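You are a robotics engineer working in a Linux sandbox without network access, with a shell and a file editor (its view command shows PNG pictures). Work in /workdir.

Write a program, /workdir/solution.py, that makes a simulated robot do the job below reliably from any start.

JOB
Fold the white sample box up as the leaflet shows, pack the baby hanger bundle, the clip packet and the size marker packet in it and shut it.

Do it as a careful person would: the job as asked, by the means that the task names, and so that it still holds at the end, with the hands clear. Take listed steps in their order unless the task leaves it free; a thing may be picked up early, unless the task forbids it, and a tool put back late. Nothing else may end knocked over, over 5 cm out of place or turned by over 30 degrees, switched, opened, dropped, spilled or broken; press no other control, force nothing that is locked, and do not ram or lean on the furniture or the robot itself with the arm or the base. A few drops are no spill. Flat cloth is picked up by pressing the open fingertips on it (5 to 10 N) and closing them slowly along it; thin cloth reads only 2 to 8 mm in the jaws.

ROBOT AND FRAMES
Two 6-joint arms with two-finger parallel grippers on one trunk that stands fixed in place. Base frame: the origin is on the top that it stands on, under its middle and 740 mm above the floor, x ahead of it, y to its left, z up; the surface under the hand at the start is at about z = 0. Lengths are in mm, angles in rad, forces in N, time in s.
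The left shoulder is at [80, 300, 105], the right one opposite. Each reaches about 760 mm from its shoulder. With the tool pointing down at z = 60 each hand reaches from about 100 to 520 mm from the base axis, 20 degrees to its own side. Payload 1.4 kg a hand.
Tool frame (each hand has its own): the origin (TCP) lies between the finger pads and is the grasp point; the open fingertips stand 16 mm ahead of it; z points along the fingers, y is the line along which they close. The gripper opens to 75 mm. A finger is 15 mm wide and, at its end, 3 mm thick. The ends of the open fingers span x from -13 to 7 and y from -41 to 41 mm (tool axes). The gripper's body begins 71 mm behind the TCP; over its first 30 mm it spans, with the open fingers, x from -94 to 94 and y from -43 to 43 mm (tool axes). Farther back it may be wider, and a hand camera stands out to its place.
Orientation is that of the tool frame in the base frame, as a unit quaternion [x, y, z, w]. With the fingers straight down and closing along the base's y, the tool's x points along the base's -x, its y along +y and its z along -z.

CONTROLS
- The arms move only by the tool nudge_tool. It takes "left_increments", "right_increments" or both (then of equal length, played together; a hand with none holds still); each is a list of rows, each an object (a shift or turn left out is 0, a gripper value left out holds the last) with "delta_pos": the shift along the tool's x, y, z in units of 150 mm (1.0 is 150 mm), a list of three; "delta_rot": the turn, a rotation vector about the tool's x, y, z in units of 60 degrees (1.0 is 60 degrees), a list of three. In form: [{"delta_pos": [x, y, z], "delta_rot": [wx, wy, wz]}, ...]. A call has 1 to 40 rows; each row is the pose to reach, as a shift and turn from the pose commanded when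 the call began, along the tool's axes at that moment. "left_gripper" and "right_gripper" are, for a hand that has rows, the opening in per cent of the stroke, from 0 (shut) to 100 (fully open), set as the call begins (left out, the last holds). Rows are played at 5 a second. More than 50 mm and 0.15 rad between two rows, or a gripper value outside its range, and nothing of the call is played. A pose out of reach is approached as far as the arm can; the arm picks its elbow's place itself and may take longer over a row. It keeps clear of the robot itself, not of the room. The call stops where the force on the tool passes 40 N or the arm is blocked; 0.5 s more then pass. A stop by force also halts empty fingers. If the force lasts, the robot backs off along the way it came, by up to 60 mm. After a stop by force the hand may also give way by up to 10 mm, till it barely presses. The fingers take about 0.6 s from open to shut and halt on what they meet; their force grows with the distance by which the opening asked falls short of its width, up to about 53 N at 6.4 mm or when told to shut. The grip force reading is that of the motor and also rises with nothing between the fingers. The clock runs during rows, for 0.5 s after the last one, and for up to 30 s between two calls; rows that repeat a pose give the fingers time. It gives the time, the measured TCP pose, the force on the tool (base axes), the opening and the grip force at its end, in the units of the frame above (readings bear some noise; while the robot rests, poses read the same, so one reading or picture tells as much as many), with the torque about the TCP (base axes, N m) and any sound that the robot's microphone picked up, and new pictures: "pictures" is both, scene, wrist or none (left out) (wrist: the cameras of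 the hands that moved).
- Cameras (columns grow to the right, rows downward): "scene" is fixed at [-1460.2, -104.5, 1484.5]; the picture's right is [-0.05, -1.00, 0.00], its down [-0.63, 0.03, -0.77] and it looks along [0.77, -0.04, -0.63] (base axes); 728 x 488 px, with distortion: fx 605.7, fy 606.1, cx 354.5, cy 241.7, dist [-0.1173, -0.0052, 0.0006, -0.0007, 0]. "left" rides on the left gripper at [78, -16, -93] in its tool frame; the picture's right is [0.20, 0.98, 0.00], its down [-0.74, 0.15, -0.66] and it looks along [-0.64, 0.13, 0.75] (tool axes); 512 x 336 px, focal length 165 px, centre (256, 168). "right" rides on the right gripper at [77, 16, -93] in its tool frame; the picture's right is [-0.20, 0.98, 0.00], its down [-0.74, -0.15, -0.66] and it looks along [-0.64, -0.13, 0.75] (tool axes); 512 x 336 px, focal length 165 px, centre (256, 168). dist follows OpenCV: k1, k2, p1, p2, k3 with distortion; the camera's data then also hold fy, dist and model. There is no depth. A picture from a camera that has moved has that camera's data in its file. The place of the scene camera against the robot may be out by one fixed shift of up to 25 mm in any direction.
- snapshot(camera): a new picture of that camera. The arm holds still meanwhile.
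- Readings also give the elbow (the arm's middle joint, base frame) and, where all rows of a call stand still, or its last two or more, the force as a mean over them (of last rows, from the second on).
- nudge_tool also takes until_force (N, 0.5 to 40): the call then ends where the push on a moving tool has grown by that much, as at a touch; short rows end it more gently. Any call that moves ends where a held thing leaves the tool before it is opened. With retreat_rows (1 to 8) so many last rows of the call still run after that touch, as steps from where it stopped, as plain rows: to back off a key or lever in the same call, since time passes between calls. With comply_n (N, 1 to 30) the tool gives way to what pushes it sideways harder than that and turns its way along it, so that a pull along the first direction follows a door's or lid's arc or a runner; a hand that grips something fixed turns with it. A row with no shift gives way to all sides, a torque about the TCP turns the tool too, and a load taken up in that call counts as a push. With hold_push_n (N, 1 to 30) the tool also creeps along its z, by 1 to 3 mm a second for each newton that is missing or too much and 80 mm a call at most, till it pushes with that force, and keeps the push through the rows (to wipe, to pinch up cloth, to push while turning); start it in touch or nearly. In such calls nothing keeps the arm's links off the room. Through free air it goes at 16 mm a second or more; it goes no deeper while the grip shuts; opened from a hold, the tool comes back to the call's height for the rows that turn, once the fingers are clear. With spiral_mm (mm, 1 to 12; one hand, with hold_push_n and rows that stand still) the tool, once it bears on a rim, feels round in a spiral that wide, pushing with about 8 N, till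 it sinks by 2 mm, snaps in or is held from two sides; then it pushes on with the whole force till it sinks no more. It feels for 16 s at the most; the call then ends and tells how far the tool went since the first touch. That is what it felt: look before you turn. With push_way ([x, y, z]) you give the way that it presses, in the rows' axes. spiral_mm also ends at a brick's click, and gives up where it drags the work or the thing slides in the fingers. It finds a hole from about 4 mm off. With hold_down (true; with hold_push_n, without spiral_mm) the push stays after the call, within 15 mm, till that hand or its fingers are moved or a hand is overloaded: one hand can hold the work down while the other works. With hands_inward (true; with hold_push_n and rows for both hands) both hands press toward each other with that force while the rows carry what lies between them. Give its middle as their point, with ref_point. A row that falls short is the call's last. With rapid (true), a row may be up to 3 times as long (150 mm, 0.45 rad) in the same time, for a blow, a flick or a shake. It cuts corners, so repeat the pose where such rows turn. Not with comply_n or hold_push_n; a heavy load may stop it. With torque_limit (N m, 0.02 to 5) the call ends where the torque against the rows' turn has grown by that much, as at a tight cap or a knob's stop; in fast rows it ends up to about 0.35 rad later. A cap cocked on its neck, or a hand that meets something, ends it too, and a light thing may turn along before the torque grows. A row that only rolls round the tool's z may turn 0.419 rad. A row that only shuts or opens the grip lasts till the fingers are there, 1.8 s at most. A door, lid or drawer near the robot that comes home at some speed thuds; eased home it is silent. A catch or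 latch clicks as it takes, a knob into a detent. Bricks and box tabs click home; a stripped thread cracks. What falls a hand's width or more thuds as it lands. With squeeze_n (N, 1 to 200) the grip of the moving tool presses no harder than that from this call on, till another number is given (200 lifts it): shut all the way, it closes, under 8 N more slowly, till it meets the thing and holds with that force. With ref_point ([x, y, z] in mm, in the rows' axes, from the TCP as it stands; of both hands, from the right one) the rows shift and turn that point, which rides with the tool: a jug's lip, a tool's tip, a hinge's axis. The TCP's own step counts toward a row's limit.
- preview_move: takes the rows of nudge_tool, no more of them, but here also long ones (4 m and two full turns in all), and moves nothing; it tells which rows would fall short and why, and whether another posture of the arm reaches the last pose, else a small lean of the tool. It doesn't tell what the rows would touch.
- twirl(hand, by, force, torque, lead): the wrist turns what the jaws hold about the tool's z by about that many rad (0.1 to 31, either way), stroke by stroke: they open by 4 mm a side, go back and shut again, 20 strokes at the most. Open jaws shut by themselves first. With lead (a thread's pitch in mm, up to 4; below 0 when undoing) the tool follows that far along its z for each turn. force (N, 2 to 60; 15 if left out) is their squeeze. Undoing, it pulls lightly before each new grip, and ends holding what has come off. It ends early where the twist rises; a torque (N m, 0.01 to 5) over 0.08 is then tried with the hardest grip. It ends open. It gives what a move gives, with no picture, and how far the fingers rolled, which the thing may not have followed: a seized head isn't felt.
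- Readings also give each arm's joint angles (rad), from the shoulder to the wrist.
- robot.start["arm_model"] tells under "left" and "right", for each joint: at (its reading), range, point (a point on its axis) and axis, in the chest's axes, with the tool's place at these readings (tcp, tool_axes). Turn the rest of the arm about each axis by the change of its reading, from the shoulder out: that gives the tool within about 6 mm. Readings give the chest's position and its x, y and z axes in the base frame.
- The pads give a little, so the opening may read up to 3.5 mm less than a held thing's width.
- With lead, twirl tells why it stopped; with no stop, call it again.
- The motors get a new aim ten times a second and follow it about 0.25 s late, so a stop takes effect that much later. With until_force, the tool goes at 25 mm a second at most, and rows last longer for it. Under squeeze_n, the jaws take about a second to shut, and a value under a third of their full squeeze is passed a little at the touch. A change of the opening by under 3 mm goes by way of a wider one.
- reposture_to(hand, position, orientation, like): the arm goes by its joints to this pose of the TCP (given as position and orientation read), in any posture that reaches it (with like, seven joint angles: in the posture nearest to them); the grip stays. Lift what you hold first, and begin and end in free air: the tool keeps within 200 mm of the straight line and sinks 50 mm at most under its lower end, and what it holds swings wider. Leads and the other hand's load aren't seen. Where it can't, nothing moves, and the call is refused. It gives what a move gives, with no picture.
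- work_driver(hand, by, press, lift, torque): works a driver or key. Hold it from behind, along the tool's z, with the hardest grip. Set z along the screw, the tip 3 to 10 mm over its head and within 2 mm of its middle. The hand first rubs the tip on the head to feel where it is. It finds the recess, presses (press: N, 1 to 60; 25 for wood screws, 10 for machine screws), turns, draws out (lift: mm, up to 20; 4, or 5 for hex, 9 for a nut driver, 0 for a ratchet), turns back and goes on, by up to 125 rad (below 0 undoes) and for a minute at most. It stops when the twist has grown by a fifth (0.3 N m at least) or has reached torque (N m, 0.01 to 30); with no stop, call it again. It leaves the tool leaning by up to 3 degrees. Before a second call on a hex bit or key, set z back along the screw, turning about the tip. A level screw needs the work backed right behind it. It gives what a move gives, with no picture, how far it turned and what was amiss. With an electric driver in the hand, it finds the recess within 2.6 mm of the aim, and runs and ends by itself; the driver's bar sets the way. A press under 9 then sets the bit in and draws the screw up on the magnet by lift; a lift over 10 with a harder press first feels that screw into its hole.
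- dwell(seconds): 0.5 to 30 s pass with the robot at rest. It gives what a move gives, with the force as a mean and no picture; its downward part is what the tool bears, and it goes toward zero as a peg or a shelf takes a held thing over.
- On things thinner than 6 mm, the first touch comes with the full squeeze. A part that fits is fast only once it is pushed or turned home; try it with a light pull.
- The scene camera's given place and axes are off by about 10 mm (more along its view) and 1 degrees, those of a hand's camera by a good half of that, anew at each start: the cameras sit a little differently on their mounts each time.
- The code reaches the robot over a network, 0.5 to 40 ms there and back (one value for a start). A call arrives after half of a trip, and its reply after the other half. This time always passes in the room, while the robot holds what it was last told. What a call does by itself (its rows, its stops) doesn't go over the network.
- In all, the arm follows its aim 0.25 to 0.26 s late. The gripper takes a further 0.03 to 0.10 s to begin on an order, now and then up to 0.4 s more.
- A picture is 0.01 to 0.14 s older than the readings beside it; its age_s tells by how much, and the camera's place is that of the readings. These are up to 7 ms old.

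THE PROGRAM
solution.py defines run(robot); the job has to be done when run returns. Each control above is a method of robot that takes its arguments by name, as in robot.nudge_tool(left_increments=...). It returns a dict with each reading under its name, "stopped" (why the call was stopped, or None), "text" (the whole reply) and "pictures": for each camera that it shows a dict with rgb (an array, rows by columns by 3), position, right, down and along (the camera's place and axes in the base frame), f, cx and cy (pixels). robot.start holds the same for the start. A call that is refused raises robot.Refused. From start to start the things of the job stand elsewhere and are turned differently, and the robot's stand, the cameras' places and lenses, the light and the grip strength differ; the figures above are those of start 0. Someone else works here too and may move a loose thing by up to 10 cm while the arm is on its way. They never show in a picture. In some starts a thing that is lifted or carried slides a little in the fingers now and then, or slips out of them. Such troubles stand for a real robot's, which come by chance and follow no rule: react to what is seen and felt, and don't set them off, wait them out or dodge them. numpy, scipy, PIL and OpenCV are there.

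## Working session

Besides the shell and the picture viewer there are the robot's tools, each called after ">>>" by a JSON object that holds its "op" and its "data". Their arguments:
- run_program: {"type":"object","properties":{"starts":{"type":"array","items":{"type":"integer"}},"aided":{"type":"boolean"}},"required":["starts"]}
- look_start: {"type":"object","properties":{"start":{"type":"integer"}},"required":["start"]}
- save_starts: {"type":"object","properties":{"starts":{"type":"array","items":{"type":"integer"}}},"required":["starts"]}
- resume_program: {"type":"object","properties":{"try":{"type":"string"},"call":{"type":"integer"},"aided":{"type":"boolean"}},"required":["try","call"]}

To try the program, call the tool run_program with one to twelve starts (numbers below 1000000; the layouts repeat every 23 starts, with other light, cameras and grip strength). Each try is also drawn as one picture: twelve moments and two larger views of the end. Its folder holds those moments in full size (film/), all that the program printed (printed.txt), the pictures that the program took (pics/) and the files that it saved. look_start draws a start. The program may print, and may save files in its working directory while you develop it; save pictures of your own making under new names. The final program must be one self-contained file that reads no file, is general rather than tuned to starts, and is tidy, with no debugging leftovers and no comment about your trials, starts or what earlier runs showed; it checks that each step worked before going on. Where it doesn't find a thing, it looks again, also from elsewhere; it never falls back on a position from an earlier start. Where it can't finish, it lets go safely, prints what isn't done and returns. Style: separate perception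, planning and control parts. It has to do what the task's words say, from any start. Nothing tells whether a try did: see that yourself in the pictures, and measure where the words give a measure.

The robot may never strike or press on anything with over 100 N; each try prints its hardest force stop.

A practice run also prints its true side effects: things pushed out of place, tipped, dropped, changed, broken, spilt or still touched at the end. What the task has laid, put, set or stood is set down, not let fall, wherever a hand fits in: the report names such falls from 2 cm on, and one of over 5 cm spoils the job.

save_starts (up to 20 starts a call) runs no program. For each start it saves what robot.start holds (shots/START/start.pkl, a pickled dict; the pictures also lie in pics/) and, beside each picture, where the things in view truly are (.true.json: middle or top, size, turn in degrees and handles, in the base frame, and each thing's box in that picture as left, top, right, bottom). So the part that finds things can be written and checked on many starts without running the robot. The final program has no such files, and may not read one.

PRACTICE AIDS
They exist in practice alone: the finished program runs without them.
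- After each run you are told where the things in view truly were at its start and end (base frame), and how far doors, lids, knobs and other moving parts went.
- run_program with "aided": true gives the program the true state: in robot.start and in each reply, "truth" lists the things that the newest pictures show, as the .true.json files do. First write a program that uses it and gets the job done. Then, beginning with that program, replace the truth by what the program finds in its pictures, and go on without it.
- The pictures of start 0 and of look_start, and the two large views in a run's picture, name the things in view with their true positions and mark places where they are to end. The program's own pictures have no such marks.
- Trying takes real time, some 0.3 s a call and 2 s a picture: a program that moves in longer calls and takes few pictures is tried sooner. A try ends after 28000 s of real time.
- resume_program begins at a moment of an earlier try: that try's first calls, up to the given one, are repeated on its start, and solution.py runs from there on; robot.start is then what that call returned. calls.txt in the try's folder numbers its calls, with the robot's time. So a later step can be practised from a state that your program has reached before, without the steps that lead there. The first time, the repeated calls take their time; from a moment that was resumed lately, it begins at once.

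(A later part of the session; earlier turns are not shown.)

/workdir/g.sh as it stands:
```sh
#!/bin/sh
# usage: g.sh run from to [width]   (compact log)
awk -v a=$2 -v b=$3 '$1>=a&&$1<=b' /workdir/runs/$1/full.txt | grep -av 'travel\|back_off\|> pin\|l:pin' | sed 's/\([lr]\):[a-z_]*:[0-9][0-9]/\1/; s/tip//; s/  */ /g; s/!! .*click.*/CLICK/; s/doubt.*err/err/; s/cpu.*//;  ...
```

```bash
cd /workdir && ./g.sh 071_start40 838 843 170; echo ...; ./g.sh 071_start40 896 990 150
```

```text
838 r22 [-53 -34 81] e[1 -4 -2]1d F[-2 -1 -2] g0.0 
840 read [840] agree 0.91/109 err(2.4 -0.7 0.1) wt82+8 iw98-8 bw30+3 t67+4 rlw89+11 
843 read [840, 843] agree 0.84/308 err(0.7 -0.9 0.1) wt82+8 iw98-8 t67+4 rlw89+11 
843 BAD look err(0.7 -0.9 0.1) wt82+8 iw98-8 t67+4 rlw89+11
843 == 11 pack the things t1436
843 > rest left
...
896 check size marker packet (624 -117 -53) err(2.7 1.3 2.2)
896 == 12 shut the lid t1551
896 > slide (416 -14 34)
896 > rest left
900 r69 [-115 4 34] e[-3 4 -2]1d F[2 1 2] g35.4 
901 r18 [-113 2 33] e[-3 3 -2]1d F[1 2 4] g2.0 (612 -56 35) wt=81 iw=98
902 r78 [-111 6 36] e[-3 1 0]1d F[-1 -5 -1] g2.0 (422 -20 33)
903 r80 [-112 7 36] e[-4 2 1]1d F[0 -3 1] g28.1 (421 -19 33)
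904 r81 [-110 4 89] e[-1 -1 2]1d F[-1 -1 -2] g28.1 
906 read [906] agree 0.83/85 err(0.3 1.3 0.0) wt81+8 iw98-8 t67+4 rlw89+11 
909 read [906, 909] agree 0.92/234 err(0.4 1.0 0.0) wt81+8 iw98-8 t67+4 rlw89+11 
909 BAD look err(0.4 1.0 0.0) wt81+8 iw98-8 t67+4 rlw89+11
909 > push_lid
909 choice 0.4 S(-60, 30, 1)
909 choice 11.0 LidWay(along=45, yaw=0, roll=-80, pitches=(30, 35))
913 r29 [59 -98 21] e[-2 -2 -3]1d F[2 -6 0] g0.0 (420 -20 33)
914 > swing_lid 134.0
915 l90 [49 288 52] e[3 -1 -1]0d F[0 4 1] g0.1 
916 l90 [47 271 94] e[1 -2 2]1d F[-1 0 -4] g0.1 
917 l90 [48 252 125] e[2 0 -3]1d F[2 5 -2] g0.1 
918 l90 [47 221 156] e[1 -1 -2]0d F[1 5 -2] g0.1 l=2
919 l90 [47 186 179] e[1 -1 -2]0d F[0 6 -2] g0.1 l=4
920 l90 [49 147 196] e[2 -1 -2]1d F[1 6 -2] g0.1 l=6
921 l90 [49 106 202] e[2 0 -2]0d F[1 8 -2] g0.1 rbe=89
922 l90 [49 72 202] e[2 0 -2]1d F[2 9 -4] g0.1 l=8
923 l90 [49 45 196] e[3 1 -1]0d F[1 10 -4] g0.1 l=20
924 l90 [49 17 183] e[3 1 0]1d F[1 11 -4] g0.1 l=32
925 l90 [49 -8 164] e[2 0 -1]0d F[1 12 -4] g0.1 l=44
926 l90 [49 -8 165] e[2 0 -1]1d F[2 12 -4] g0.1 
927 r32 [63 -131 60] e[2 0 1]0d F[-2 6 0] g0.0 
929 read [929] agree 0.87/32 err(2.8 0.3 -0.3) wt81+8 iw98-8 bw29+61 l44+6 t67+4 rlw89+11 rbe90-4 
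932 read [929, 932] agree 0.93/161 err(-0.0 0.3 -0.4) wt81+8 iw98-8 bw29+61 rlw89+11 rbe90-4 
932 BAD look err(-0.0 0.3 -0.4) wt81+8 iw98-8 bw29+61 rlw89+11 rbe90-4
932 > straddle_hinge
932 choice 0.4 (45, -40)
932 choice 0.0 S(10, 0, 0)
934 r40 [-52 -6 156] e[-1 4 -6]3d F[2 1 4] g0.0 l=45 lbe=90
935 l42 [50 17 205] e[4 -6 -6]1d F[0 -7 1] g0.1 
936 r44 [-52 -29 123] e[-1 4 -8]2d F[1 1 3] g0.0 l=62
938 l48 [11 77 92] e[1 0 10]1d F[1 8 -1] g58.3 
939 l48 [4 64 87] e[-5 -1 9]2d F[1 10 -1] g58.3 l=64
940 l48 [4 63 84] e[-5 -3 12]2d F[-1 1 5] g58.3 
941 r49 [-55 -32 157] e[-3 -17 -10]4d F[2 -6 -13] g0.0 bw=89 l=54
942 l56 [-19 58 103] e[-27 -10 31]9d F[-4 -4 10] g58.3 
943 l56 [-19 61 101] e[-27 -7 29]9d F[-3 -3 12] g58.3 
945 read [945] agree 0.69/97 err(-0.4 28.8 -0.4) wt81+8 iw98-8 bw89-6 l54+17 rlw89+11 rbe90-4 
948 read [945, 948] agree 0.60/250 err(-17.6 2.8 -0.1) wt81+8 iw98-8 l76-7 t67-4 rlw89+11 rbe90-4 
951 read [945, 948, 951] agree 0.73/333 err(0.2 2.3 0.0) wt81+8 iw98-8 l77-8 t67-3 llw90-5 rlw89+11 rbe90-4 
951 BAD look err(0.2 2.3 0.0) wt81+8 iw98-8 l77-8 t67-3 llw90-5 rlw89+11 rbe90-4
951 > tuck_in 
951 choice 0.3 S(-20, 20, 1)
953 r68 [21 -70 103] e[0 0 -2]0d F[1 -5 2] g49.9 
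954 r68 [21 -70 103] e[1 1 -2]0d F[1 -3 0] g49.9 
955 l56 [2 69 56] e[-4 -2 -7]1d F[-3 -8 2] g58.4 (421 -3 32) t=64
956 l56 [2 69 57] e[-4 -2 -7]1d F[-2 -7 1] g58.4 
957 r68 [22 -68 109] e[3 0 4]1d F[-2 5 -2] g49.9 
958 r68 [22 -68 107] e[3 1 2]1d F[-1 3 -2] g49.9 
959 l56 [2 68 58] e[-4 -3 -7]1d F[-1 2 -2] g58.4 l=76
960 l56 [3 68 60] e[-4 -3 -5]1d F[-1 1 -2] g58.4 (421 -4 32) l=74
961 r68 [21 -67 103] e[2 -5 -3]1d F[-1 4 -1] g49.9 
962 r68 [22 -66 105] e[2 -3 -1]1d F[-2 4 -3] g50.4 t=66
963 l56 [4 69 62] e[-3 -3 -4]1d F[0 3 -3] g58.4 
964 l56 [4 68 62] e[-3 -3 -4]1d F[-1 2 -3] g58.7 
965 r68 [22 -61 108] e[2 -6 0]2d F[-1 3 -1] g49.8 bw=89 t=78
966 r68 [22 -59 107] e[2 -4 0]1d F[-1 2 -2] g49.8 t=81
967 l56 [4 70 63] e[-3 -1 -4]1d F[-1 5 -5] g58.7 bw=86 l=77
968 l56 [4 70 63] e[-3 -2 -4]1d F[0 4 -6] g58.7 
969 r68 [23 -51 106] e[4 -7 -3]2d F[2 -8 3] g49.8 (421 -3 32) t=95
970 r68 [23 -49 106] e[4 -4 -3]1d F[1 -8 1] g49.9 t=99
971 r68 [22 -51 93] e[2 3 3]1d F[2 -2 3] g49.9 (419 -3 32) l=81 t=105
972 r68 [21 -52 90] e[2 2 0]1d F[2 -3 2] g49.8 (419 -2 32)
973 l56 [4 70 63] e[-3 1 2]1d F[-1 -5 2] g58.7 
974 l56 [4 70 63] e[-3 1 2]1d F[0 -5 2] g58.7 
975 r68 [21 -54 77] e[2 3 0]1d F[1 -2 3] g49.9 l=85
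976 r68 [21 -54 76] e[2 3 0]1d F[1 -2 3] g49.8 
977 l56 [3 69 62] e[-3 1 7]1d F[-1 -4 3] g58.7 
978 l56 [3 69 62] e[-3 0 6]1d F[-1 0 2] g58.7 bw=88 t=104
979 r72 [22 -88 103] e[3 2 1]1d F[-1 6 -2] g50.1 (431 -5 32) t=92
981 read [981] agree 0.92/35 err(-2.8 5.1 0.2) wt81+8 iw98-9 bw87+6 l84-3 t92-13 llw90-5 rlw89+11 rbe89-3 
984 read [981, 984] agree 0.87/207 err(0.9 0.0 0.5) wt81+8 iw98-9 t92-10 llw90-5 rlw89+11 rbe89-3 
987 read [981, 984, 987] agree 0.91/306 err(0.8 0.9 0.3) wt81+8 iw98-9 t93-14 llw90-3 rlw89+11 rbe89-3 
987 BAD look err(0.8 0.9 0.3) wt81+8 iw98-9 t93-14 llw90-3 rlw89+11 rbe89-3
```

```bash
cd /workdir && ./g.sh 070_start16 1023 1118 120 | grep -v "read\|BAD" | awk 'NR<=200' | sed -n '8,60p'; for s in 23 29 30 32 33 35 36 38 40 44 45; do echo -n "$s: "; awk '/== 12/{f=1} f' runs/071_start$s/full.txt | grep -a -A2 "> straddle_hinge" | grep -a choice | head -2 | sed 's/Style(along=/S(/; s/lean=//; s/flip=//' | tr '\n' ' ' ; echo; done
```

```text
1030 r39 [-111 1 36] e[0 -1 1]0d F[2 -3 0] g28.0 
1031 r40 [-110 2 89] e[1 -1 2]1d F[0 -1 -2] g28.0 
1033 > push_lid
1033 choice 0.4 S(-60, 30, 1)
1033 choice 2.5 LidWay(along=45, yaw=0, roll=100, pitches=(25, 25), opening=0.0)
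1037 r74 [58 -98 21] e[-2 -1 -3]1d F[2 -6 1] g0.0 
1037 > swing_lid 134.0
1039 l50 [44 293 37] e[-1 2 -2]1d F[-1 3 2] g0.0 l=12
1040 l50 [44 280 76] e[-2 0 -2]0d F[1 1 -4] g0.0 l=18
1041 l50 [43 260 108] e[-3 -1 -5]1d F[0 1 -3] g0.0 (455 17 20) l=23
1042 l50 [43 234 146] e[-3 -2 2]1d F[-2 5 -1] g0.0 l=31
1043 l50 [42 204 161] e[-3 -2 -7]1d F[-2 6 -2] g0.0 l=37
1044 l50 [42 170 178] e[-3 -1 -10]1d F[-2 6 -1] g0.0 bw=38 l=40
1045 l50 [41 129 194] e[-4 -5 -6]1d F[-2 7 -2] g0.0 bw=51
1046 l50 [41 92 197] e[-4 -2 -8]1d F[-2 8 -2] g0.0 rbe=88
1047 l50 [41 64 195] e[-4 -1 -7]1d F[-2 9 -2] g0.0 
1048 l50 [41 39 194] e[-4 1 -1]1d F[-4 10 -2] g0.0 rbe=89
1049 l50 [41 13 190] e[-3 1 8]1d F[-1 9 -2] g0.0 bw=85 l=38
1050 l50 [40 -10 171] e[-4 0 6]2d F[-4 11 -1] g0.0 bw=90 l=42
1051 l50 [40 -11 171] e[-4 -1 5]1d F[-1 10 0] g0.0 
1052 r76 [61 -135 63] e[2 -2 4]1d F[-3 6 -1] g0.0 
1057 > straddle_hinge
1057 choice 0.6 (45, -40)
1057 choice 0.0 S(10, 0, 0)
1059 r84 [-53 -9 160] e[-2 3 -5]1d F[1 1 3] g0.0 l=45 lbe=90
1060 l86 [41 13 194] e[-3 -8 -16]1d F[1 -8 1] g0.0 
1061 r88 [-52 -34 123] e[-2 3 -8]2d F[1 2 4] g0.0 l=63
1063 l92 [8 76 77] e[-2 2 -5]1d F[-2 10 -2] g57.8 
1064 l92 [12 59 87] e[2 -4 10]1d F[0 3 0] g57.8 
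1065 l92 [11 63 80] e[1 0 8]1d F[1 0 4] g57.8 
1066 r93 [-48 -17 167] e[1 -1 1]1d F[-1 0 -3] g0.0 (456 16 20) l=58
1067 l00 [11 67 76] e[1 -1 3]1d F[3 -6 9] g57.9 
1068 l00 [11 67 76] e[1 -1 3]1d F[2 -3 8] g57.9 
1073 > tuck_in 
1073 choice 0.2 S(0, 20, 1)
1075 r12 [-1 -63 138] e[0 -3 1]1d F[2 -6 3] g50.1 t=72
1076 r12 [0 -62 137] e[0 -2 0]1d F[3 -5 4] g50.1 l=59
1077 r12 [0 -62 130] e[0 -4 1]1d F[0 0 3] g50.1 l=60 t=81
1078 r12 [0 -59 128] e[0 -1 -1]1d F[-1 -1 3] g50.1 t=85
1079 r12 [-1 -56 121] e[0 -1 0]1d F[1 -1 3] g50.1 l=62 t=95
1080 r12 [-1 -55 121] e[0 0 0]1d F[0 -2 3] g50.1 
1081 r12 [-1 -52 115] e[0 -1 0]1d F[1 0 2] g50.1 l=64 t=105
1082 r12 [-1 -51 115] e[0 -1 0]1d F[1 -2 3] g50.1 
1083 r12 [0 -48 109] e[1 -2 0]0d F[3 -5 3] g50.1 l=66 t=111
1084 r12 [0 -48 109] e[0 -2 -1]0d F[1 -7 3] g50.1 
1085 r12 [-1 -49 92] e[0 2 2]1d F[1 -2 3] g50.2 l=72 t=117
1086 r12 [0 -49 91] e[0 2 1]1d F[1 -1 2] g50.2 
1087 l00 [10 67 74] e[1 -1 13]1d F[4 -4 10] g57.6 
1088 l00 [10 68 74] e[1 -1 12]1d F[3 -3 11] g57.5 
1089 r12 [0 -52 78] e[0 3 1]1d F[0 -2 3] g50.5 l=78
1090 r12 [0 -53 76] e[0 2 -1]1d F[0 -2 4] g50.5 l=79 t=115
1091 l00 [10 68 73] e[1 0 17]1d F[4 -3 13] g57.8 
1092 l00 [10 68 73] e[1 0 17]2d F[1 2 14] g57.8 
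23: 905    choice 0.1 (20, 0) 905    choice 0.0 S(10, 0, 0) 
29: 937    choice 22.6 (45, -40) 937    choice 0.0 S(10, 0, 0) 
30: 882    choice 32.7 (10, 0) 882    choice 0.0 S(10, 0, 0) 
32: 916    choice 0.4 (30, -40) 916    choice 0.0 S(10, 0, 0) 
33: 1095    choice 30.2 (10, 0) 1095    choice 0.0 S(10, 0, 0) 
35: 911    choice 0.2 (30, 0) 911    choice 0.0 S(10, 0, 0) 
36: 888    choice 2.4 (45, -40) 888    choice 0.0 S(10, 0, 0) 
38: 1025    choice 0.2 (30, 0) 1025    choice 0.0 S(10, 0, 0) 
40: 932    choice 0.4 (45, -40) 932    choice 0.0 S(10, 0, 0) 
44: 989    choice 0.1 (20, 0) 989    choice 0.0 S(10, 0, 1) 
45: 925    choice 0.1 (20, 0) 925    choice 0.0 S(10, 0, 0) 
```

```bash
cd /workdir && cat > cl.sh <<'E'
#!/bin/sh
# usage: cl.sh run nlines : closing log from first push_lid
n=$(awk '/== 12/{f=1} f&&/> push_lid/{print $1; exit}' runs/$1/full.txt)
./g.sh $1 $n 9999 ${3:-110} | grep -av "BAD" | sed 's/wt[0-9]*[-+][0-9]* //; s/iw[0-9]*[-+][0-9]* //; s/[lr]lw[0-9]*[-+][0-9]* //g; s/[lr][bf]e[0-9]*[-+][0-9]* //g; s/read \[[0-9, ]*\] agree/rd/' | head -$2
E
chmod +x cl.sh; for s in 23 29 30; do echo "--- $s"; ./cl.sh 071_start$s 42; done
```

```text
--- 23
879 rd 0.81/214 err(1.2 1.3 0.0) bw30+3 
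879 > push_lid
879 choice 0.4 S(-60, 30, 1)
879 choice 1.0 LidWay(along=75, yaw=-15, roll=80, pitches=(25, 25))
883 r29 [60 -96 20] e[-1 0 -3]1d F[1 -7 0] g0.0 (445 -20 20)
884 > swing_lid 134.0
885 l90 [75 284 66] e[-1 -1 -1]1d F[-2 5 0] g0.0 
886 l90 [75 267 103] e[-1 -1 -1]1d F[0 1 -4] g0.0 
887 l90 [75 243 136] e[-1 -1 0]1d F[-1 3 -2] g0.0 l=1
888 l90 [75 213 163] e[-1 -1 -1]0d F[-2 5 -1] g0.0 l=2
889 l90 [74 179 185] e[-2 0 0]0d F[-3 6 -2] g0.0 l=4
890 l90 [74 141 196] e[-2 0 -3]0d F[-3 7 -3] g0.0 l=6 rbe=88
891 l90 [74 101 203] e[-1 0 -2]0d F[-1 8 -4] g0.0 l=7
892 l90 [75 70 202] e[-1 0 -1]0d F[-2 9 -4] g0.0 l=10 rbe=90
893 l90 [75 42 195] e[-1 0 -1]0d F[-3 10 -3] g0.0 bw=90 l=21
894 l90 [75 15 183] e[-1 0 0]0d F[-3 12 -3] g0.0 l=32
895 l90 [75 -10 170] e[-1 -2 5]1d F[-3 12 -2] g0.0 l=43
896 l90 [75 -10 169] e[-1 -2 4]1d F[-3 13 -2] g0.0 
897 r32 [62 -130 61] e[1 2 3]0d F[-3 5 -1] g0.0 
899 rd 0.88/32 err(3.4 0.7 -0.3) l43+7 
902 rd 0.93/173 err(-2.3 1.3 -0.4) l44+28 t70+6 
905 rd 0.82/242 err(-0.1 1.4 -0.5) t70+3 
905 > straddle_hinge
905 choice 0.1 (20, 0)
905 choice 0.0 S(10, 0, 0)
907 r40 [-52 -6 160] e[-1 2 -3]2d F[1 2 4] g0.0 l=45
908 l42 [72 17 206] e[-3 -6 -5]1d F[4 -10 2] g0.0 
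909 r44 [-52 -31 127] e[-2 2 -5]2d F[2 2 2] g0.0 l=62
911 l48 [9 80 94] e[-1 2 11]1d F[-1 10 -2] g58.0 
912 l48 [12 65 79] e[1 -2 1]1d F[-1 10 -3] g58.0 
913 l48 [12 64 78] e[1 -3 5]1d F[2 -4 9] g58.0 
914 r49 [-49 -12 165] e[1 0 -1]1d F[-1 -1 -3] g0.0 (448 -20 20) l=57
915 l56 [12 65 79] e[1 -6 6]2d F[1 -3 5] g57.9 
916 l56 [12 65 78] e[1 -6 5]2d F[2 0 6] g57.9 
918 rd 0.90/64 err(-1.0 0.8 -0.1) t70+3 
921 rd 0.83/169 err(-0.3 1.7 -0.5) t70+3 
921 > tuck_in 
921 choice 0.6 S(-20, 20, 1)
923 r68 [17 -55 143] e[-2 -1 -1]0d F[2 -5 3] g49.4 t=78
924 r68 [18 -54 143] e[-1 0 -1]0d F[2 -5 3] g49.4 
925 r68 [19 -57 135] e[-1 -3 1]1d F[-1 -1 3] g49.4 l=59 t=82
926 r68 [19 -55 135] e[0 -2 1]1d F[0 -2 3] g49.4 t=84
--- 29
914 rd 0.87/203 err(-0.6 -1.0 -0.6) 
914 > push_lid
914 choice 0.4 S(-60, 30, 1)
914 choice 9.9 LidWay(along=45, yaw=15, roll=-80, pitches=(30, 35))
918 r29 [60 -98 22] e[1 1 -1]1d F[2 -6 1] g0.0 (422 -15 27)
919 > swing_lid 134.0
920 l90 [47 283 60] e[-1 -1 0]0d F[0 5 1] g0.1 
921 l90 [47 268 99] e[0 0 1]1d F[-1 0 -3] g0.1 
922 l90 [46 245 132] e[-1 0 0]0d F[0 5 -2] g0.1 l=1
923 l90 [46 215 161] e[-1 0 0]1d F[0 5 -2] g0.1 l=2
924 l90 [45 182 183] e[-1 2 0]1d F[0 5 -2] g0.1 l=4
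925 l90 [44 141 201] e[-2 0 2]1d F[0 6 -2] g0.1 l=6
926 l90 [43 102 206] e[-2 2 1]1d F[1 7 -3] g0.1 l=7
927 l90 [43 68 205] e[-2 1 1]1d F[0 9 -4] g0.1 l=10 rbe=90
928 l90 [43 40 197] e[-2 1 1]1d F[-1 10 -4] g0.1 l=21
929 l90 [43 13 185] e[-2 1 2]1d F[1 11 -3] g0.1 l=32
930 l90 [42 -11 166] e[-2 0 1]1d F[2 12 -3] g0.1 l=44
931 l90 [42 -11 166] e[-2 0 1]1d F[0 6 0] g0.1 
932 r32 [61 -134 60] e[3 0 2]1d F[-2 6 -2] g0.0 
934 rd 0.45/37 err(2.9 -0.5 0.1) bw30+59 l44+3 
937 rd 0.82/175 err(0.6 -0.5 -0.6) bw30+58 
937 > straddle_hinge
937 choice 22.6 (45, -40)
937 choice 0.0 S(10, 0, 0)
939 r40 [-54 -8 160] e[-4 3 -1]2d F[0 1 2] g0.0 lbe=90
940 l42 [45 15 205] e[0 -4 -5]1d F[-1 -10 4] g0.1 
941 r44 [-52 -30 127] e[-2 4 -4]2d F[1 1 2] g0.0 l=61
943 l48 [10 74 94] e[-2 -1 11]1d F[-2 8 -1] g57.8 
944 l48 [10 65 80] e[-2 0 3]0d F[0 9 -2] g57.8 
945 l48 [10 65 77] e[-2 0 5]0d F[0 -1 6] g57.8 
946 r49 [-49 -16 166] e[0 -3 -1]1d F[0 -1 -5] g0.0 (424 -16 27) l=57
947 l56 [9 65 79] e[-2 -5 6]2d F[0 -7 7] g57.2 
948 l56 [9 65 78] e[-2 -5 6]2d F[0 -6 7] g57.3 
950 rd 0.56/110 err(0.6 -0.4 -0.4) 
953 rd 0.64/313 err(0.0 -1.8 0.1) 
953 > tuck_in 
953 choice 0.3 S(-20, 20, 1)
955 r68 [19 -59 143] e[-1 2 4]1d F[1 -4 2] g49.9 t=74
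956 r68 [19 -59 142] e[-1 2 2]1d F[2 -3 3] g49.9 
957 r68 [17 -63 127] e[-3 -3 -3]2d F[1 1 3] g49.9 l=62 t=76
958 r68 [17 -62 127] e[-3 -2 -3]2d F[0 1 1] g49.9 
959 r68 [17 -58 123] e[-3 -1 1]2d F[0 0 1] g49.9 t=88
--- 30
859 rd 0.70/179 err(-0.1 -1.0 -0.2) 
859 > push_lid
859 choice 0.6 S(-60, 30, 1)
859 choice 7.1 LidWay(along=30, yaw=15, roll=80, pitches=(30, 35))
863 r29 [57 -97 18] e[-2 0 -6]1d F[1 -6 -1] g0.0 
864 > swing_lid 134.0
865 l90 [33 280 69] e[2 -2 -2]0d F[0 4 0] g0.1 
866 l90 [31 262 108] e[0 -2 0]0d F[-1 1 -3] g0.1 bw=36
867 l90 [31 241 136] e[0 1 -4]1d F[1 5 -1] g0.1 bw=43 l=1
868 l90 [32 211 166] e[1 1 0]0d F[1 5 -1] g0.1 bw=54 l=3
869 l90 [31 177 186] e[1 1 -1]0d F[1 5 -3] g0.1 bw=64 l=4
870 l90 [31 138 200] e[0 1 0]1d F[0 6 -2] g0.1 bw=74 l=6
871 l90 [30 98 205] e[0 0 0]1d F[0 7 -3] g0.1 bw=85
872 l90 [30 68 203] e[0 1 0]0d F[1 7 -2] g0.1 bw=90 l=11
873 l90 [30 42 196] e[0 2 0]0d F[2 9 -3] g0.1 l=22
874 l90 [30 14 182] e[0 1 -1]0d F[1 10 -3] g0.1 l=34
875 l90 [30 -8 164] e[0 1 -1]1d F[0 11 -3] g0.1 l=45
876 l90 [30 -7 165] e[0 1 -1]0d F[2 12 -4] g0.1 
877 r32 [63 -133 61] e[4 -1 3]1d F[-1 6 -1] g0.0 
879 rd 0.83/26 err(0.8 -2.1 -0.1) 
882 rd 0.93/140 err(-1.2 -1.0 -0.3) t70+3 
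882 > straddle_hinge
882 choice 32.7 (10, 0)
882 choice 0.0 S(10, 0, 0)
884 r40 [-102 -53 159] e[-3 2 -2]1d F[-2 0 4] g0.1 (463 39 10) l=54 lbe=90
885 l42 [-35 9 197] e[3 -2 -13]1d F[3 -10 3] g0.1 
886 r44 [-104 -71 129] e[-2 1 -2]1d F[-1 1 3] g0.1 (467 48 12) l=64
888 l48 [-88 52 98] e[-1 -1 15]2d F[-3 10 -3] g57.7 
889 l48 [-86 46 89] e[-1 0 12]1d F[-3 11 0] g57.7 (470 49 13)
890 l48 [-87 46 89] e[0 0 17]2d F[0 1 6] g57.7 (471 50 13)
891 r49 [-108 -43 166] e[9 0 0]2d F[0 -2 -3] g0.1 (475 49 15) l=60
892 l56 [-88 46 84] e[0 -9 11]3d F[2 -6 7] g57.4 l=78
893 l56 [-88 46 82] e[0 -9 9]3d F[0 -5 6] g57.4 l=82
895 rd 0.63/84 err(1.3 -5.8 -0.1) l82-34 t62+4 
898 rd 0.69/253 err(1.2 -0.7 -0.5) bw90+3 l83-35 t62-6 
901 rd 0.63/252 err(-3.5 -0.7 -0.5) bw90+3 l83-5 
901 > tuck_in 
901 choice 0.2 S(0, 20, 1)
903 r68 [-6 -78 71] e[-2 0 -3]1d F[5 -5 1] g50.4 bw=89 l=86 t=50
904 r68 [-6 -77 72] e[-2 0 -3]1d F[3 -4 0] g50.4 
904 trying again, as the left hand cannot reach where it is needed
912 rd 0.65/142 err(72.1 -7.1 2.2) bw85-10 l66+17 t57+6 
```

```bash
cd /workdir && for s in 23 29; do echo "--- $s"; ./cl.sh 071_start$s 85 | tail -43; done
```

```text
--- 23
927 r68 [18 -52 124] e[-1 -1 -1]0d F[0 0 3] g49.8 l=62 t=95
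928 r68 [18 -52 124] e[-1 -1 -1]0d F[1 -1 2] g49.8 
929 r68 [18 -49 118] e[-1 -1 1]0d F[1 -1 2] g49.8 bw=89 l=64 t=103
930 r68 [18 -47 118] e[-1 2 0]1d F[1 -2 3] g49.8 t=106
931 r68 [19 -46 106] e[0 -1 -3]1d F[0 -5 3] g49.8 l=68 t=110
932 r68 [19 -46 107] e[-1 -1 -3]1d F[-2 -3 1] g49.8 
933 r68 [19 -46 96] e[-1 3 6]1d F[0 -1 3] g49.9 l=72 t=114
934 r68 [18 -46 91] e[-1 3 1]1d F[1 -2 4] g50.1 l=74
935 l56 [12 65 77] e[1 -5 16]2d F[1 1 6] g58.0 t=116
936 l56 [13 64 79] e[0 0 0]0d F[0 2 3] g58.0 bw=90 l=73
936 trying again, as a move was stopped in row 2 (right hand): the held thing left the tool
942 rd 0.78/33 err(-1.5 -1.2 -0.3) 
945 rd 0.27/178 err(0.2 43.2 0.3) bw58+25 l50-19 t69+19 
948 rd 0.17/482 err(-8.1 37.9 -13.1) bw58+35 t69+4 
951 rd 0.49/522 err(-0.1 2.2 -0.2) bw58+19 l49-13 t69+54 rb
953 rd 0.85/153 err(-0.6 0.9 -0.3) t69+51 
956 rd 0.86/308 err(0.2 0.5 -0.2) 
956 > push_lid
956 choice 6.1 S(-40, 30, 0)
956 choice 0.1 LidWay(along=45, yaw=0, roll=-100, pitches=(15, 25))
960 r29 [40 -102 24] e[-1 -1 0]1d F[0 -7 1] g0.0 (482 -6 36) iw=99 bw=60
961 > swing_lid 134.0
962 l90 [40 121 213] e[-3 0 24]3d F[-2 0 5] g0.2 l=50
963 l90 [41 84 209] e[-3 -4 18]4d F[1 7 1] g0.2 l=59
964 l90 [41 51 202] e[-3 -3 14]3d F[2 8 0] g0.2 l=64 rbe=90
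965 l90 [38 37 206] e[6 0 26]4d F[2 13 2] g0.2 (494 1 30) t2
966 l90 [38 11 217] e[7 -1 50]8d F[1 13 5] g0.2 (499 4 27) t9 l=62 rbe=103
967 l90 [38 11 216] e[7 -1 49]8d F[0 12 5] g0.2 (499 4 27) t8 rbe=107
968 r32 [48 -102 57] e[1 -14 -1]4d F[-3 7 0] g0.0 (525 -5 27) wt=79 iw=100 llw=88 rbe=110
970 rd 0.36/81 err(131.1 1.6 0.5) bw60+30 l61-11 
973 rd 0.89/255 err(0.5 0.0 -0.0) bw59+3 l61-4 t69+13 rbe
973 > straddle_hinge
973 choice 0.8 (30, 0)
973 choice 2000.0 S(10, 0, 0)
973 trying again, as the left hand cannot reach where it is needed
976 rd 0.91/197 err(-0.4 -0.8 -0.2) bw59+3 l60-3 t69+19 rbe110
979 rd 0.89/350 err(-0.3 -0.0 -0.3) 
981 rd 0.85/157 err(-0.9 0.6 -0.6) 
984 rd 0.86/336 err(-0.6 0.0 -0.5) 
984 > push_lid
984 choice 6.5 S(-40, 30, 0)
984 choice 0.1 LidWay(along=45, yaw=0, roll=-100, pitches=(15, 25))
988 r29 [37 -103 26] e[-2 -6 3]2d F[-1 -9 2] g0.0 
--- 29
960 r68 [17 -57 123] e[-3 0 0]1d F[0 0 3] g49.9 t=89
961 r68 [18 -55 114] e[-2 -1 -2]2d F[0 0 1] g49.9 l=65 t=98
962 r68 [17 -55 114] e[-3 -1 -2]2d F[1 -1 2] g49.9 
963 r68 [18 -50 110] e[-1 -1 0]2d F[0 -5 3] g49.9 l=67 t=106
964 r68 [19 -49 109] e[-1 -1 -1]2d F[1 -4 3] g49.9 t=107
965 r68 [18 -49 92] e[-2 5 3]1d F[0 -2 4] g50.1 bw=89 l=73 t=113
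966 r68 [18 -50 91] e[-2 4 2]1d F[0 -1 5] g50.1 
967 l56 [7 65 77] e[-3 -2 15]2d F[1 -1 9] g57.5 bw=90
968 l56 [6 65 76] e[-3 -1 15]2d F[1 0 11] g57.3 
969 r68 [18 -55 77] e[-2 3 0]1d F[1 -1 4] g50.2 l=80 t=110
970 r68 [18 -56 75] e[-2 2 -1]1d F[0 -1 3] g50.2 
971 l56 [7 65 75] e[-3 -1 19]2d F[1 1 13] g57.6 
972 l56 [7 66 75] e[-3 -1 18]2d F[1 1 15] g57.5 (424 -17 27)
973 r72 [22 -98 105] e[1 4 3]1d F[-3 5 -2] g49.6 l=78 t=97
975 rd 0.77/43 err(1.1 -0.6 -0.0) 
978 rd 0.85/139 err(-0.3 -0.5 -0.0) l78+5 t97-14 
981 rd 0.82/233 err(1.1 2.1 0.0) bw90+4 t97-13 
986 rd 0.66/72 err(-0.9 0.9 0.5) bw70+10 l53-10 t71+13 
989 rd 0.76/232 err(-0.6 0.4 0.4) bw70-7 l53+8 t71+18 
992 rd 0.84/339 err(-3.3 -0.7 -0.6) 
992 > push_lid
992 choice 0.4 S(-60, 30, 1)
992 choice 0.1 LidWay(along=45, yaw=0, roll=-100, pitches=(15, 25))
996 r29 [56 -97 22] e[-1 1 -1]1d F[2 -6 0] g0.0 (428 -15 28)
997 > swing_lid 134.0
998 l90 [43 76 210] e[0 -1 24]4d F[1 0 4] g0.2 (427 -14 28) l=59 t=80
999 l90 [45 48 197] e[2 -3 14]3d F[1 5 1] g0.2 l=75 t=73
1000 l90 [43 23 197] e[0 -3 21]3d F[1 9 3] g0.2 (428 -15 28) l=72 rlw=94 rbe=112
1001 l90 [40 3 195] e[-6 -5 30]5d F[2 9 4] g0.2 (435 -21 32) l=71 llw=98 rlw=97 rbe=127
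1002 l90 [40 2 195] e[-6 -5 30]5d F[1 8 5] g0.2 
1003 r32 [53 -129 60] e[2 0 1]1d F[-2 5 0] g0.0 llw=99 rlw=98
1005 rd 0.63/29 err(3.1 0.1 -0.2) bw68+15 l71-15 
1008 rd 0.78/156 err(-4.7 -0.3 -0.3) bw68+5 l72-27 t73+4 rlw100
1011 rd 0.65/279 err(-0.4 -0.3 -0.3) bw47+31 l73-32 rlw1
1014 rd 0.64/444 err(-0.6 -0.6 -0.3) bw47+29 l73-31 llw103-4
1014 > straddle_hinge
1014 choice 0.6 (45, -40)
1014 choice 0.0 S(10, 0, 0)
1016 r40 [-57 62 166] e[-6 6 -2]2d F[-1 2 3] g0.0 bw=46
1017 l42 [47 34 210] e[1 -4 1]1d F[0 -7 2] g0.2 bw=55 l=65 t=71 llw=103 lbe=112 rlw=101 rbe=115
1018 r44 [-48 80 129] e[5 7 -1]3d F[1 3 5] g0.0 (516 -21 48) bw=58 l=62 llw=101 lbe=108 rlw=100 rbe=112
1020 l48 [37 159 91] e[1 4 8]0d F[5 10 -1] g57.7 (520 -23 49) lbe=109 rbe=113
1021 l48 [43 156 83] e[0 6 5]2d F[7 11 0] g57.7 (528 -26 52) l=61 lbe=108 rbe=110
```

```bash
cd /workdir && for s in 32 35 36; do echo "--- $s"; ./cl.sh 071_start$s 66 100 | awk 'NR<5||NR>15' | awk '{k=$2 $3 $4 $5; if ($2==p && ($2=="r68"||$2=="l56") && NF<=12) next; p=$2; print}' | sed 's/ g[0-9.]* / /'; done
```

```text
--- 32
893 rd 0.86/105 err(3.1 -1.9 0.4) t68+4 
893 > push_lid
893 choice 0.4 S(-40, 30, 1)
893 choice 8.9 LidWay(along=75, yaw=15, roll=-80, pitches=(30, 35))
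908 l90 [77 16 182] e[0 2 -1]0d F[0 11 -3] l=32
909 l90 [76 -10 162] e[-1 0 -3]1d F[2 12 -3] l=45
910 l90 [76 -10 162] e[-1 0 -3]1d F[2 12 -4] 
911 r32 [45 -135 61] e[3 -2 2]1d F[-1 7 -1] bw=90
913 rd 0.88/35 err(1.1 -1.9 -0.0) t68+4 
916 rd 0.89/135 err(0.4 -1.4 -0.2) 
916 > straddle_hinge
916 choice 0.4 (30, -40)
916 choice 0.0 S(10, 0, 0)
918 r40 [-48 -11 157] e[2 5 -2]2d F[0 1 3] l=47
919 l42 [75 17 196] e[-2 -5 -14]1d F[0 -5 0] 
920 r44 [-48 -32 129] e[1 4 -2]2d F[1 2 3] l=61
922 l48 [12 74 92] e[1 0 10]1d F[0 7 -1] 
923 l48 [8 70 82] e[-3 5 5]1d F[2 13 -1] (428 6 33) l=63
924 l48 [7 66 77] e[-3 2 5]2d F[1 3 5] 
925 r49 [-47 -12 169] e[2 -1 3]1d F[-2 -2 -2] (433 5 33) l=56
926 l56 [7 67 79] e[-3 -5 6]2d F[-1 -5 7] 
929 rd 0.96/122 err(0.3 1.2 0.8) 
932 rd 0.87/316 err(-1.7 2.8 0.6) 
932 > tuck_in 
932 choice 0.4 S(-20, 20, 1)
934 r68 [18 -55 142] e[-1 -1 -2]0d F[1 -6 4] t=78
936 r68 [17 -55 135] e[-2 -1 1]1d F[0 2 2] l=58 t=86
938 r68 [17 -54 126] e[-2 -2 1]1d F[0 -1 3] l=61 t=94
939 r68 [18 -53 124] e[-1 -1 -1]1d F[1 0 1] t=96
940 r68 [17 -51 116] e[-2 -2 0]2d F[1 -1 2] l=64 t=104
941 r68 [17 -49 116] e[-2 -1 0]1d F[0 0 2] t=105
942 r68 [19 -46 108] e[0 -2 -2]1d F[0 -4 3] l=67 t=112
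944 r68 [18 -46 93] e[-1 3 4]1d F[1 -2 2] l=72 t=118
945 r68 [18 -46 90] e[0 3 0]0d F[0 -1 4] l=74
946 l56 [5 67 78] e[-3 -4 16]2d F[2 1 10] 
948 r68 [18 -51 79] e[-1 2 2]0d F[-1 -1 4] l=78 t=117
949 r68 [18 -51 76] e[-1 1 -1]0d F[0 -2 4] l=80
950 l56 [5 67 76] e[-2 -4 20]2d F[2 2 15] 
952 r72 [22 -96 105] e[3 0 3]1d F[-2 5 -2] (434 5 33) l=77 t=98
954 rd 0.89/68 err(-3.8 -0.9 0.5) t98-15 
957 rd 0.90/149 err(0.6 -0.5 0.6) t98-16 
962 rd 0.59/174 err(0.8 0.0 0.9) l66+37 t70+12 
965 rd 0.71/329 err(-0.7 0.3 0.6) l54-3 t69+6 
965 > push_lid
965 choice 0.5 S(-40, 30, 1)
965 choice 0.1 LidWay(along=45, yaw=0, roll=-100, pitches=(15, 25))
969 r29 [38 -98 18] e[0 -1 -6]1d F[1 -6 0] (434 5 34)
970 > swing_lid 134.0
971 l90 [44 50 209] e[0 -3 22]4d F[0 -4 4] l=69 t=72
--- 35
888 rd 0.90/262 err(-0.6 0.7 -0.0) t67+7 
888 > push_lid
888 choice 0.4 S(-60, 30, 1)
888 choice 1.1 LidWay(along=60, yaw=-15, roll=100, pitches=(30, 35))
903 l90 [57 16 184] e[-1 1 1]1d F[-3 12 -3] (422 -7 20) l=32
904 l90 [57 -9 167] e[-1 0 2]1d F[-3 12 -3] bw=90 l=44
905 l90 [57 -9 167] e[-1 0 2]1d F[-3 12 -3] 
906 r32 [60 -132 62] e[2 -1 4]1d F[-1 5 -1] 
908 rd 0.83/45 err(0.5 -0.5 -0.1) bw90-3 l44+6 t67-7 
911 rd 0.88/243 err(-1.3 -1.2 -0.2) 
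911 > straddle_hinge
911 choice 0.2 (30, 0)
911 choice 0.0 S(10, 0, 0)
913 r40 [-55 -13 162] e[-3 1 0]1d F[1 1 3] l=46 lbe=90
914 l42 [58 18 205] e[-1 -4 -5]1d F[4 -9 3] 
915 r44 [-53 -34 128] e[-1 2 -3]2d F[1 1 4] l=63 llw=87
917 l48 [8 74 91] e[-1 -1 9]1d F[-2 7 -2] 
918 l48 [11 62 80] e[2 -2 3]1d F[-1 10 -2] 
919 l48 [11 62 80] e[2 -2 8]1d F[2 -2 9] 
920 r49 [-48 -16 164] e[3 -2 -2]1d F[-2 -2 -3] (423 -8 20) l=57
921 l56 [11 64 80] e[1 -4 8]1d F[2 -4 7] 
924 rd 0.86/62 err(-2.6 1.7 0.2) 
927 rd 0.78/169 err(-1.8 0.8 -0.4) 
927 > tuck_in 
927 choice 0.3 S(-20, 20, 1)
929 r68 [20 -59 145] e[2 -1 2]1d F[2 -4 3] t=70
931 r68 [20 -63 131] e[3 -5 -2]1d F[0 1 2] l=61 t=75
933 r68 [20 -57 125] e[2 -2 1]0d F[1 0 2] l=62 t=89
934 r68 [20 -55 124] e[2 -1 0]0d F[1 -1 3] t=91
935 r68 [20 -52 117] e[2 -1 1]0d F[0 -1 3] l=64 t=100
937 r68 [21 -48 106] e[3 -2 -3]0d F[1 -4 3] bw=89 l=69 t=108
939 r68 [21 -47 94] e[3 4 5]1d F[1 -1 3] l=74 t=113
940 r68 [20 -47 92] e[3 4 2]1d F[1 -2 4] bw=88 l=75 t=114
941 l56 [11 63 80] e[3 -6 18]2d F[2 -3 8] bw=90 l=72 t=116
943 r68 [21 -52 78] e[0 0 0]0d F[-1 -2 1] l=78 t=114
943 trying again, as a move was stopped in row 3 (right hand): the held thing left the tool
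949 rd 0.76/44 err(-2.0 4.6 0.0) bw84+6 l60-3 
952 rd 0.63/164 err(-2.2 0.1 -0.3) bw68+18 l53+9 t68+3 rlw9
955 rd 0.74/374 err(-1.3 -0.5 -0.2) 
957 rd 0.78/129 err(-2.0 0.1 0.0) 
960 rd 0.83/321 err(-0.9 -0.6 -0.3) bw67-4 l53+5 rb
960 > push_lid
960 choice 0.4 S(-60, 30, 1)
960 choice 0.1 LidWay(along=45, yaw=0, roll=-100, pitches=(15, 25))
964 r29 [55 -98 19] e[-4 -1 -4]1d F[1 -6 -1] (422 -9 20)
965 > swing_lid 134.0
966 l90 [45 86 213] e[-1 -2 27]4d F[0 -1 4] l=58 t=75
967 l90 [44 55 197] e[-2 -4 14]3d F[1 6 0] l=74 t=71
968 l90 [43 29 199] e[-2 -3 23]4d F[0 10 3] (424 -10 20) l=68 rbe=106
--- 36
865 rd 0.84/93 err(-0.2 0.3 -0.5) 
865 > push_lid
865 choice 1.0 S(-60, 30, 1)
865 choice 9.6 LidWay(along=75, yaw=15, roll=-80, pitches=(25, 25))
880 l90 [74 16 182] e[0 1 -1]1d F[0 13 -2] (469 -28 27) l=32
881 l90 [74 -8 174] e[0 0 8]2d F[1 12 -4] (469 -28 26) l=42
882 l90 [74 -9 173] e[0 -1 8]2d F[1 12 -2] 
883 r32 [61 -131 60] e[1 0 1]0d F[-3 8 -2] 
885 rd 0.70/51 err(1.2 -0.4 0.3) 
888 rd 0.88/195 err(-0.4 -0.3 -0.3) 
888 > straddle_hinge
888 choice 2.4 (45, -40)
888 choice 0.0 S(10, 0, 0)
890 r40 [-55 -7 156] e[-3 4 -8]3d F[0 1 2] 
891 l42 [72 12 187] e[-1 -8 -23]2d F[-1 -9 2] 
892 r44 [-54 -31 120] e[-2 6 -10]3d F[0 1 3] l=65
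894 l48 [6 74 84] e[-3 0 2]1d F[-1 12 -4] 
895 l48 [4 64 83] e[-5 1 6]1d F[-1 11 -1] 
896 l48 [3 63 80] e[-6 -1 7]2d F[-2 -5 5] (468 -27 26) l=66
897 r49 [-55 -31 159] e[-3 -14 -8]4d F[3 -5 -12] bw=88 l=55
898 l56 [-17 61 101] e[-25 -5 28]8d F[-3 -3 11] 
901 rd 0.41/101 err(-1.2 -25.7 0.5) l55-4 t68-29 rbe89-3
904 rd 0.41/267 err(-19.7 2.2 0.4) l73-3 t68+4 rlw8
907 rd 0.65/368 err(0.4 -0.3 -0.5) l76-3 t68+3 rlw88+5
907 > tuck_in 
907 choice 0.7 S(-20, 20, 1)
909 r68 [22 -74 93] e[2 -1 -2]0d F[3 -6 2] 
911 l56 [1 70 56] e[-8 1 -5]1d F[-2 8 1] (476 -12 25)
913 r68 [21 -69 104] e[2 1 6]1d F[-3 4 -2] 
914 r68 [22 -68 100] e[2 1 1]1d F[-3 5 -3] (477 -13 24)
915 l56 [1 70 57] e[-7 0 -6]1d F[-1 11 -2] (478 -12 24)
917 r68 [20 -67 101] e[2 -5 -1]1d F[-2 4 -1] 
919 l56 [2 69 61] e[-6 -1 -4]1d F[-1 3 0] t=69
921 r68 [21 -60 103] e[3 -7 -2]2d F[-1 0 -1] t=80
923 l56 [3 70 63] e[-5 0 -4]1d F[0 3 2] bw=89
925 r68 [21 -55 108] e[3 -10 -1]2d F[3 -10 3] bw=87 l=78
927 r68 [22 -61 95] e[3 -5 6]2d F[1 -7 8] (477 -12 24) wt=83 iw=96
929 l56 [2 71 61] e[-4 1 -1]1d F[0 -6 7] 
931 r68 [20 -60 91] e[2 0 14]2d F[-1 -9 17] 
933 l56 [2 71 61] e[-4 2 5]1d F[1 -6 7] 
935 r72 [21 -69 89] e[0 0 0]0d F[2 -8 3] (487 -16 24) bw=88 t=76
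935 trying again, as a move was stopped in row 5 (right hand): the held thing left the tool
```

```bash
cd /workdir && for s in 38 45 44; do echo "--- $s"; ./cl.sh 071_start$s 64 100 | awk 'NR==4||NR>16' | awk '{if ($2==p && ($2=="r68"||$2=="l56") && NF<=12) next; p=$2; print}' | sed 's/ g[0-9.]* / /; s/ e\[[^F]*F/ F/' | grep -v "choice 0\.\|l56\|l48"; done
```

```text
--- 38
1018 l90 [44 -7 165] F[-4 11 -3] (404 2 14) l=44
1019 l90 [44 -7 165] F[-3 11 -4] 
1020 r32 [44 -132 60] F[-3 6 -1] 
1022 rd 0.85/49 err(-4.1 -1.5 0.2) bw31+59 
1025 rd 0.90/244 err(0.5 -1.8 -0.2) 
1025 > straddle_hinge
1027 r40 [-53 -13 161] F[1 1 3] (404 2 15) l=47 lbe=90 rlw=88
1028 l42 [45 16 197] F[1 -4 -1] 
1029 r44 [-53 -34 129] F[2 0 3] l=63
1034 r49 [-49 -13 163] F[-2 -1 -4] (409 -0 15) l=57
1038 rd 0.90/117 err(-0.7 0.4 -0.9) t68+8 
1041 rd 0.82/218 err(-0.5 -0.0 -1.0) t68-3 
1041 > tuck_in 
1043 r68 [-1 -60 145] F[2 -3 2] 
1044 r68 [-1 -59 144] F[1 -4 4] t=71
1045 r68 [-1 -62 131] F[0 0 3] l=60 t=76
1046 r68 [-1 -61 131] F[1 -1 3] t=78
1047 r68 [0 -57 125] F[1 -1 3] t=91
1048 r68 [0 -56 124] F[1 -1 3] t=93
1049 r68 [0 -55 116] F[1 0 4] l=64 t=100
1051 r68 [0 -48 108] F[2 -6 3] l=66 t=111
1053 r68 [0 -48 95] F[1 -2 3] l=71 t=116
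1054 r68 [0 -48 91] F[1 -2 4] l=72 t=117
1057 r68 [0 -51 78] F[0 -1 3] l=78
1058 trying again, as a move was stopped in row 1 (right hand): the held thing left the tool
1064 rd 0.84/111 err(-0.3 -2.1 -1.1) 
1066 rd 0.86/227 err(-0.4 -2.3 -1.2) 
1068 rd 0.87/115 err(-0.9 -2.5 -1.2) 
1071 rd 0.79/271 err(0.6 -1.5 -0.3) t70-3 rbe88
1071 > push_lid
1075 r29 [37 -97 21] F[4 -5 0] 
1076 > swing_lid 134.0
1077 l90 [44 85 212] F[-1 -1 4] l=58 t=77
--- 45
902 choice 2.8 LidWay(along=60, yaw=-15, roll=100, pitches=(30, 35))
918 l90 [56 -8 163] F[-2 12 -3] l=44
919 l90 [56 -8 164] F[-3 13 -3] 
920 r32 [64 -134 61] F[-1 6 -1] 
922 rd 0.60/32 err(4.1 0.5 -0.0) bw30+60 l44+6 t67+3 
925 rd 0.81/168 err(1.1 -0.5 -0.1) bw30+61 l44+5 t67-6 
925 > straddle_hinge
927 r40 [-51 -20 151] F[0 1 3] l=52 lbe=90
928 l42 [54 14 195] F[3 -10 3] 
929 r44 [-51 -33 127] F[1 1 4] l=62
934 r49 [-49 -15 163] F[0 -1 -3] (419 -25 20) l=57
938 rd 0.83/77 err(0.6 1.0 -0.4) 
941 rd 0.84/176 err(0.1 0.8 -0.8) t67-9 
941 > tuck_in 
943 r68 [-2 -59 151] F[1 -4 2] 
945 r68 [-2 -60 138] F[1 0 4] l=58 t=76
946 r68 [-3 -59 137] F[0 0 2] t=78
947 r68 [-2 -58 127] F[0 -1 3] l=61 t=85
948 r68 [-2 -56 126] F[0 0 2] t=88
949 r68 [-1 -52 118] F[1 -1 1] l=63 t=100
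951 r68 [0 -49 108] F[0 -3 3] l=67 t=108
953 r68 [0 -47 92] F[0 -1 4] l=73 t=116
957 r68 [0 -52 79] F[0 -2 1] l=78 t=115
957 trying again, as a move was stopped in row 3 (right hand): the held thing left the tool
963 rd 0.50/58 err(0.0 -0.5 -0.8) l62-7 t69-3 
965 rd 0.75/117 err(2.2 -1.8 -0.8) 
967 rd 0.71/52 err(0.3 -0.5 -0.8) l62+3 t69+3 
969 rd 0.74/119 err(1.0 -0.4 -0.8) 
969 > straddle_hinge
971 r40 [-24 129 142] F[-1 2 16] (526 -175 -12) bw=-0 l=97
972 r44 [-24 130 143] F[-2 -2 6] 
--- 44
966 choice 6.0 LidWay(along=30, yaw=-15, roll=80, pitches=(25, 25))
982 l90 [29 -9 158] F[-2 12 -2] (441 -21 20) t9 l=45
983 l90 [29 -10 163] F[-1 11 -1] (441 -21 20) t10 l=43
984 r32 [58 -100 61] F[-2 6 -1] (471 -34 19) l=36
986 rd 0.48/54 err(58.9 -0.1 0.2) l36+21 t69-16 
989 rd 0.84/134 err(-0.9 -3.0 -0.1) l37-4 
989 > straddle_hinge
991 r40 [-53 4 174] F[0 1 2] 
992 l42 [26 47 215] F[2 -10 4] 
993 r44 [-51 -29 130] F[1 1 3] (470 -37 21) l=60
995 trying again, as the left hand cannot reach where it is needed
1000 rd 0.88/158 err(-1.5 -0.0 -0.3) 
1003 rd 0.37/382 err(78.5 112.0 -44.3) bw46+45 l33+27 t69+32 rlw9
1006 rd 0.25/575 err(78.6 112.0 -44.3) bw46+45 l33+27 t69+5
1009 rd 0.19/743 err(74.0 157.6 -27.3) bw30+61 l73-13
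1009 trying again, as the box is not to be seen
1011 rd 0.41/174 err(-22.0 14.3 -98.7) bw30+52 t70+15 
1014 rd 0.27/326 err(-48.7 70.7 11.0) bw56+38 l53-29 t70-17 llw88
1017 rd 0.05/475 err(21.1 41.1 19.1) bw41+48 l55+44 t70-99 
1020 rd 0.14/583 err(-51.4 -10.7 74.3) bw45+47 l39-29
1020 FAIL step 12 Failure('the box is not to be seen') [('shut', 2960), ('until', 2798), ('repeat', 
1020 Traceback (most recent call last):
1020 sim 1726 real 3026 
```

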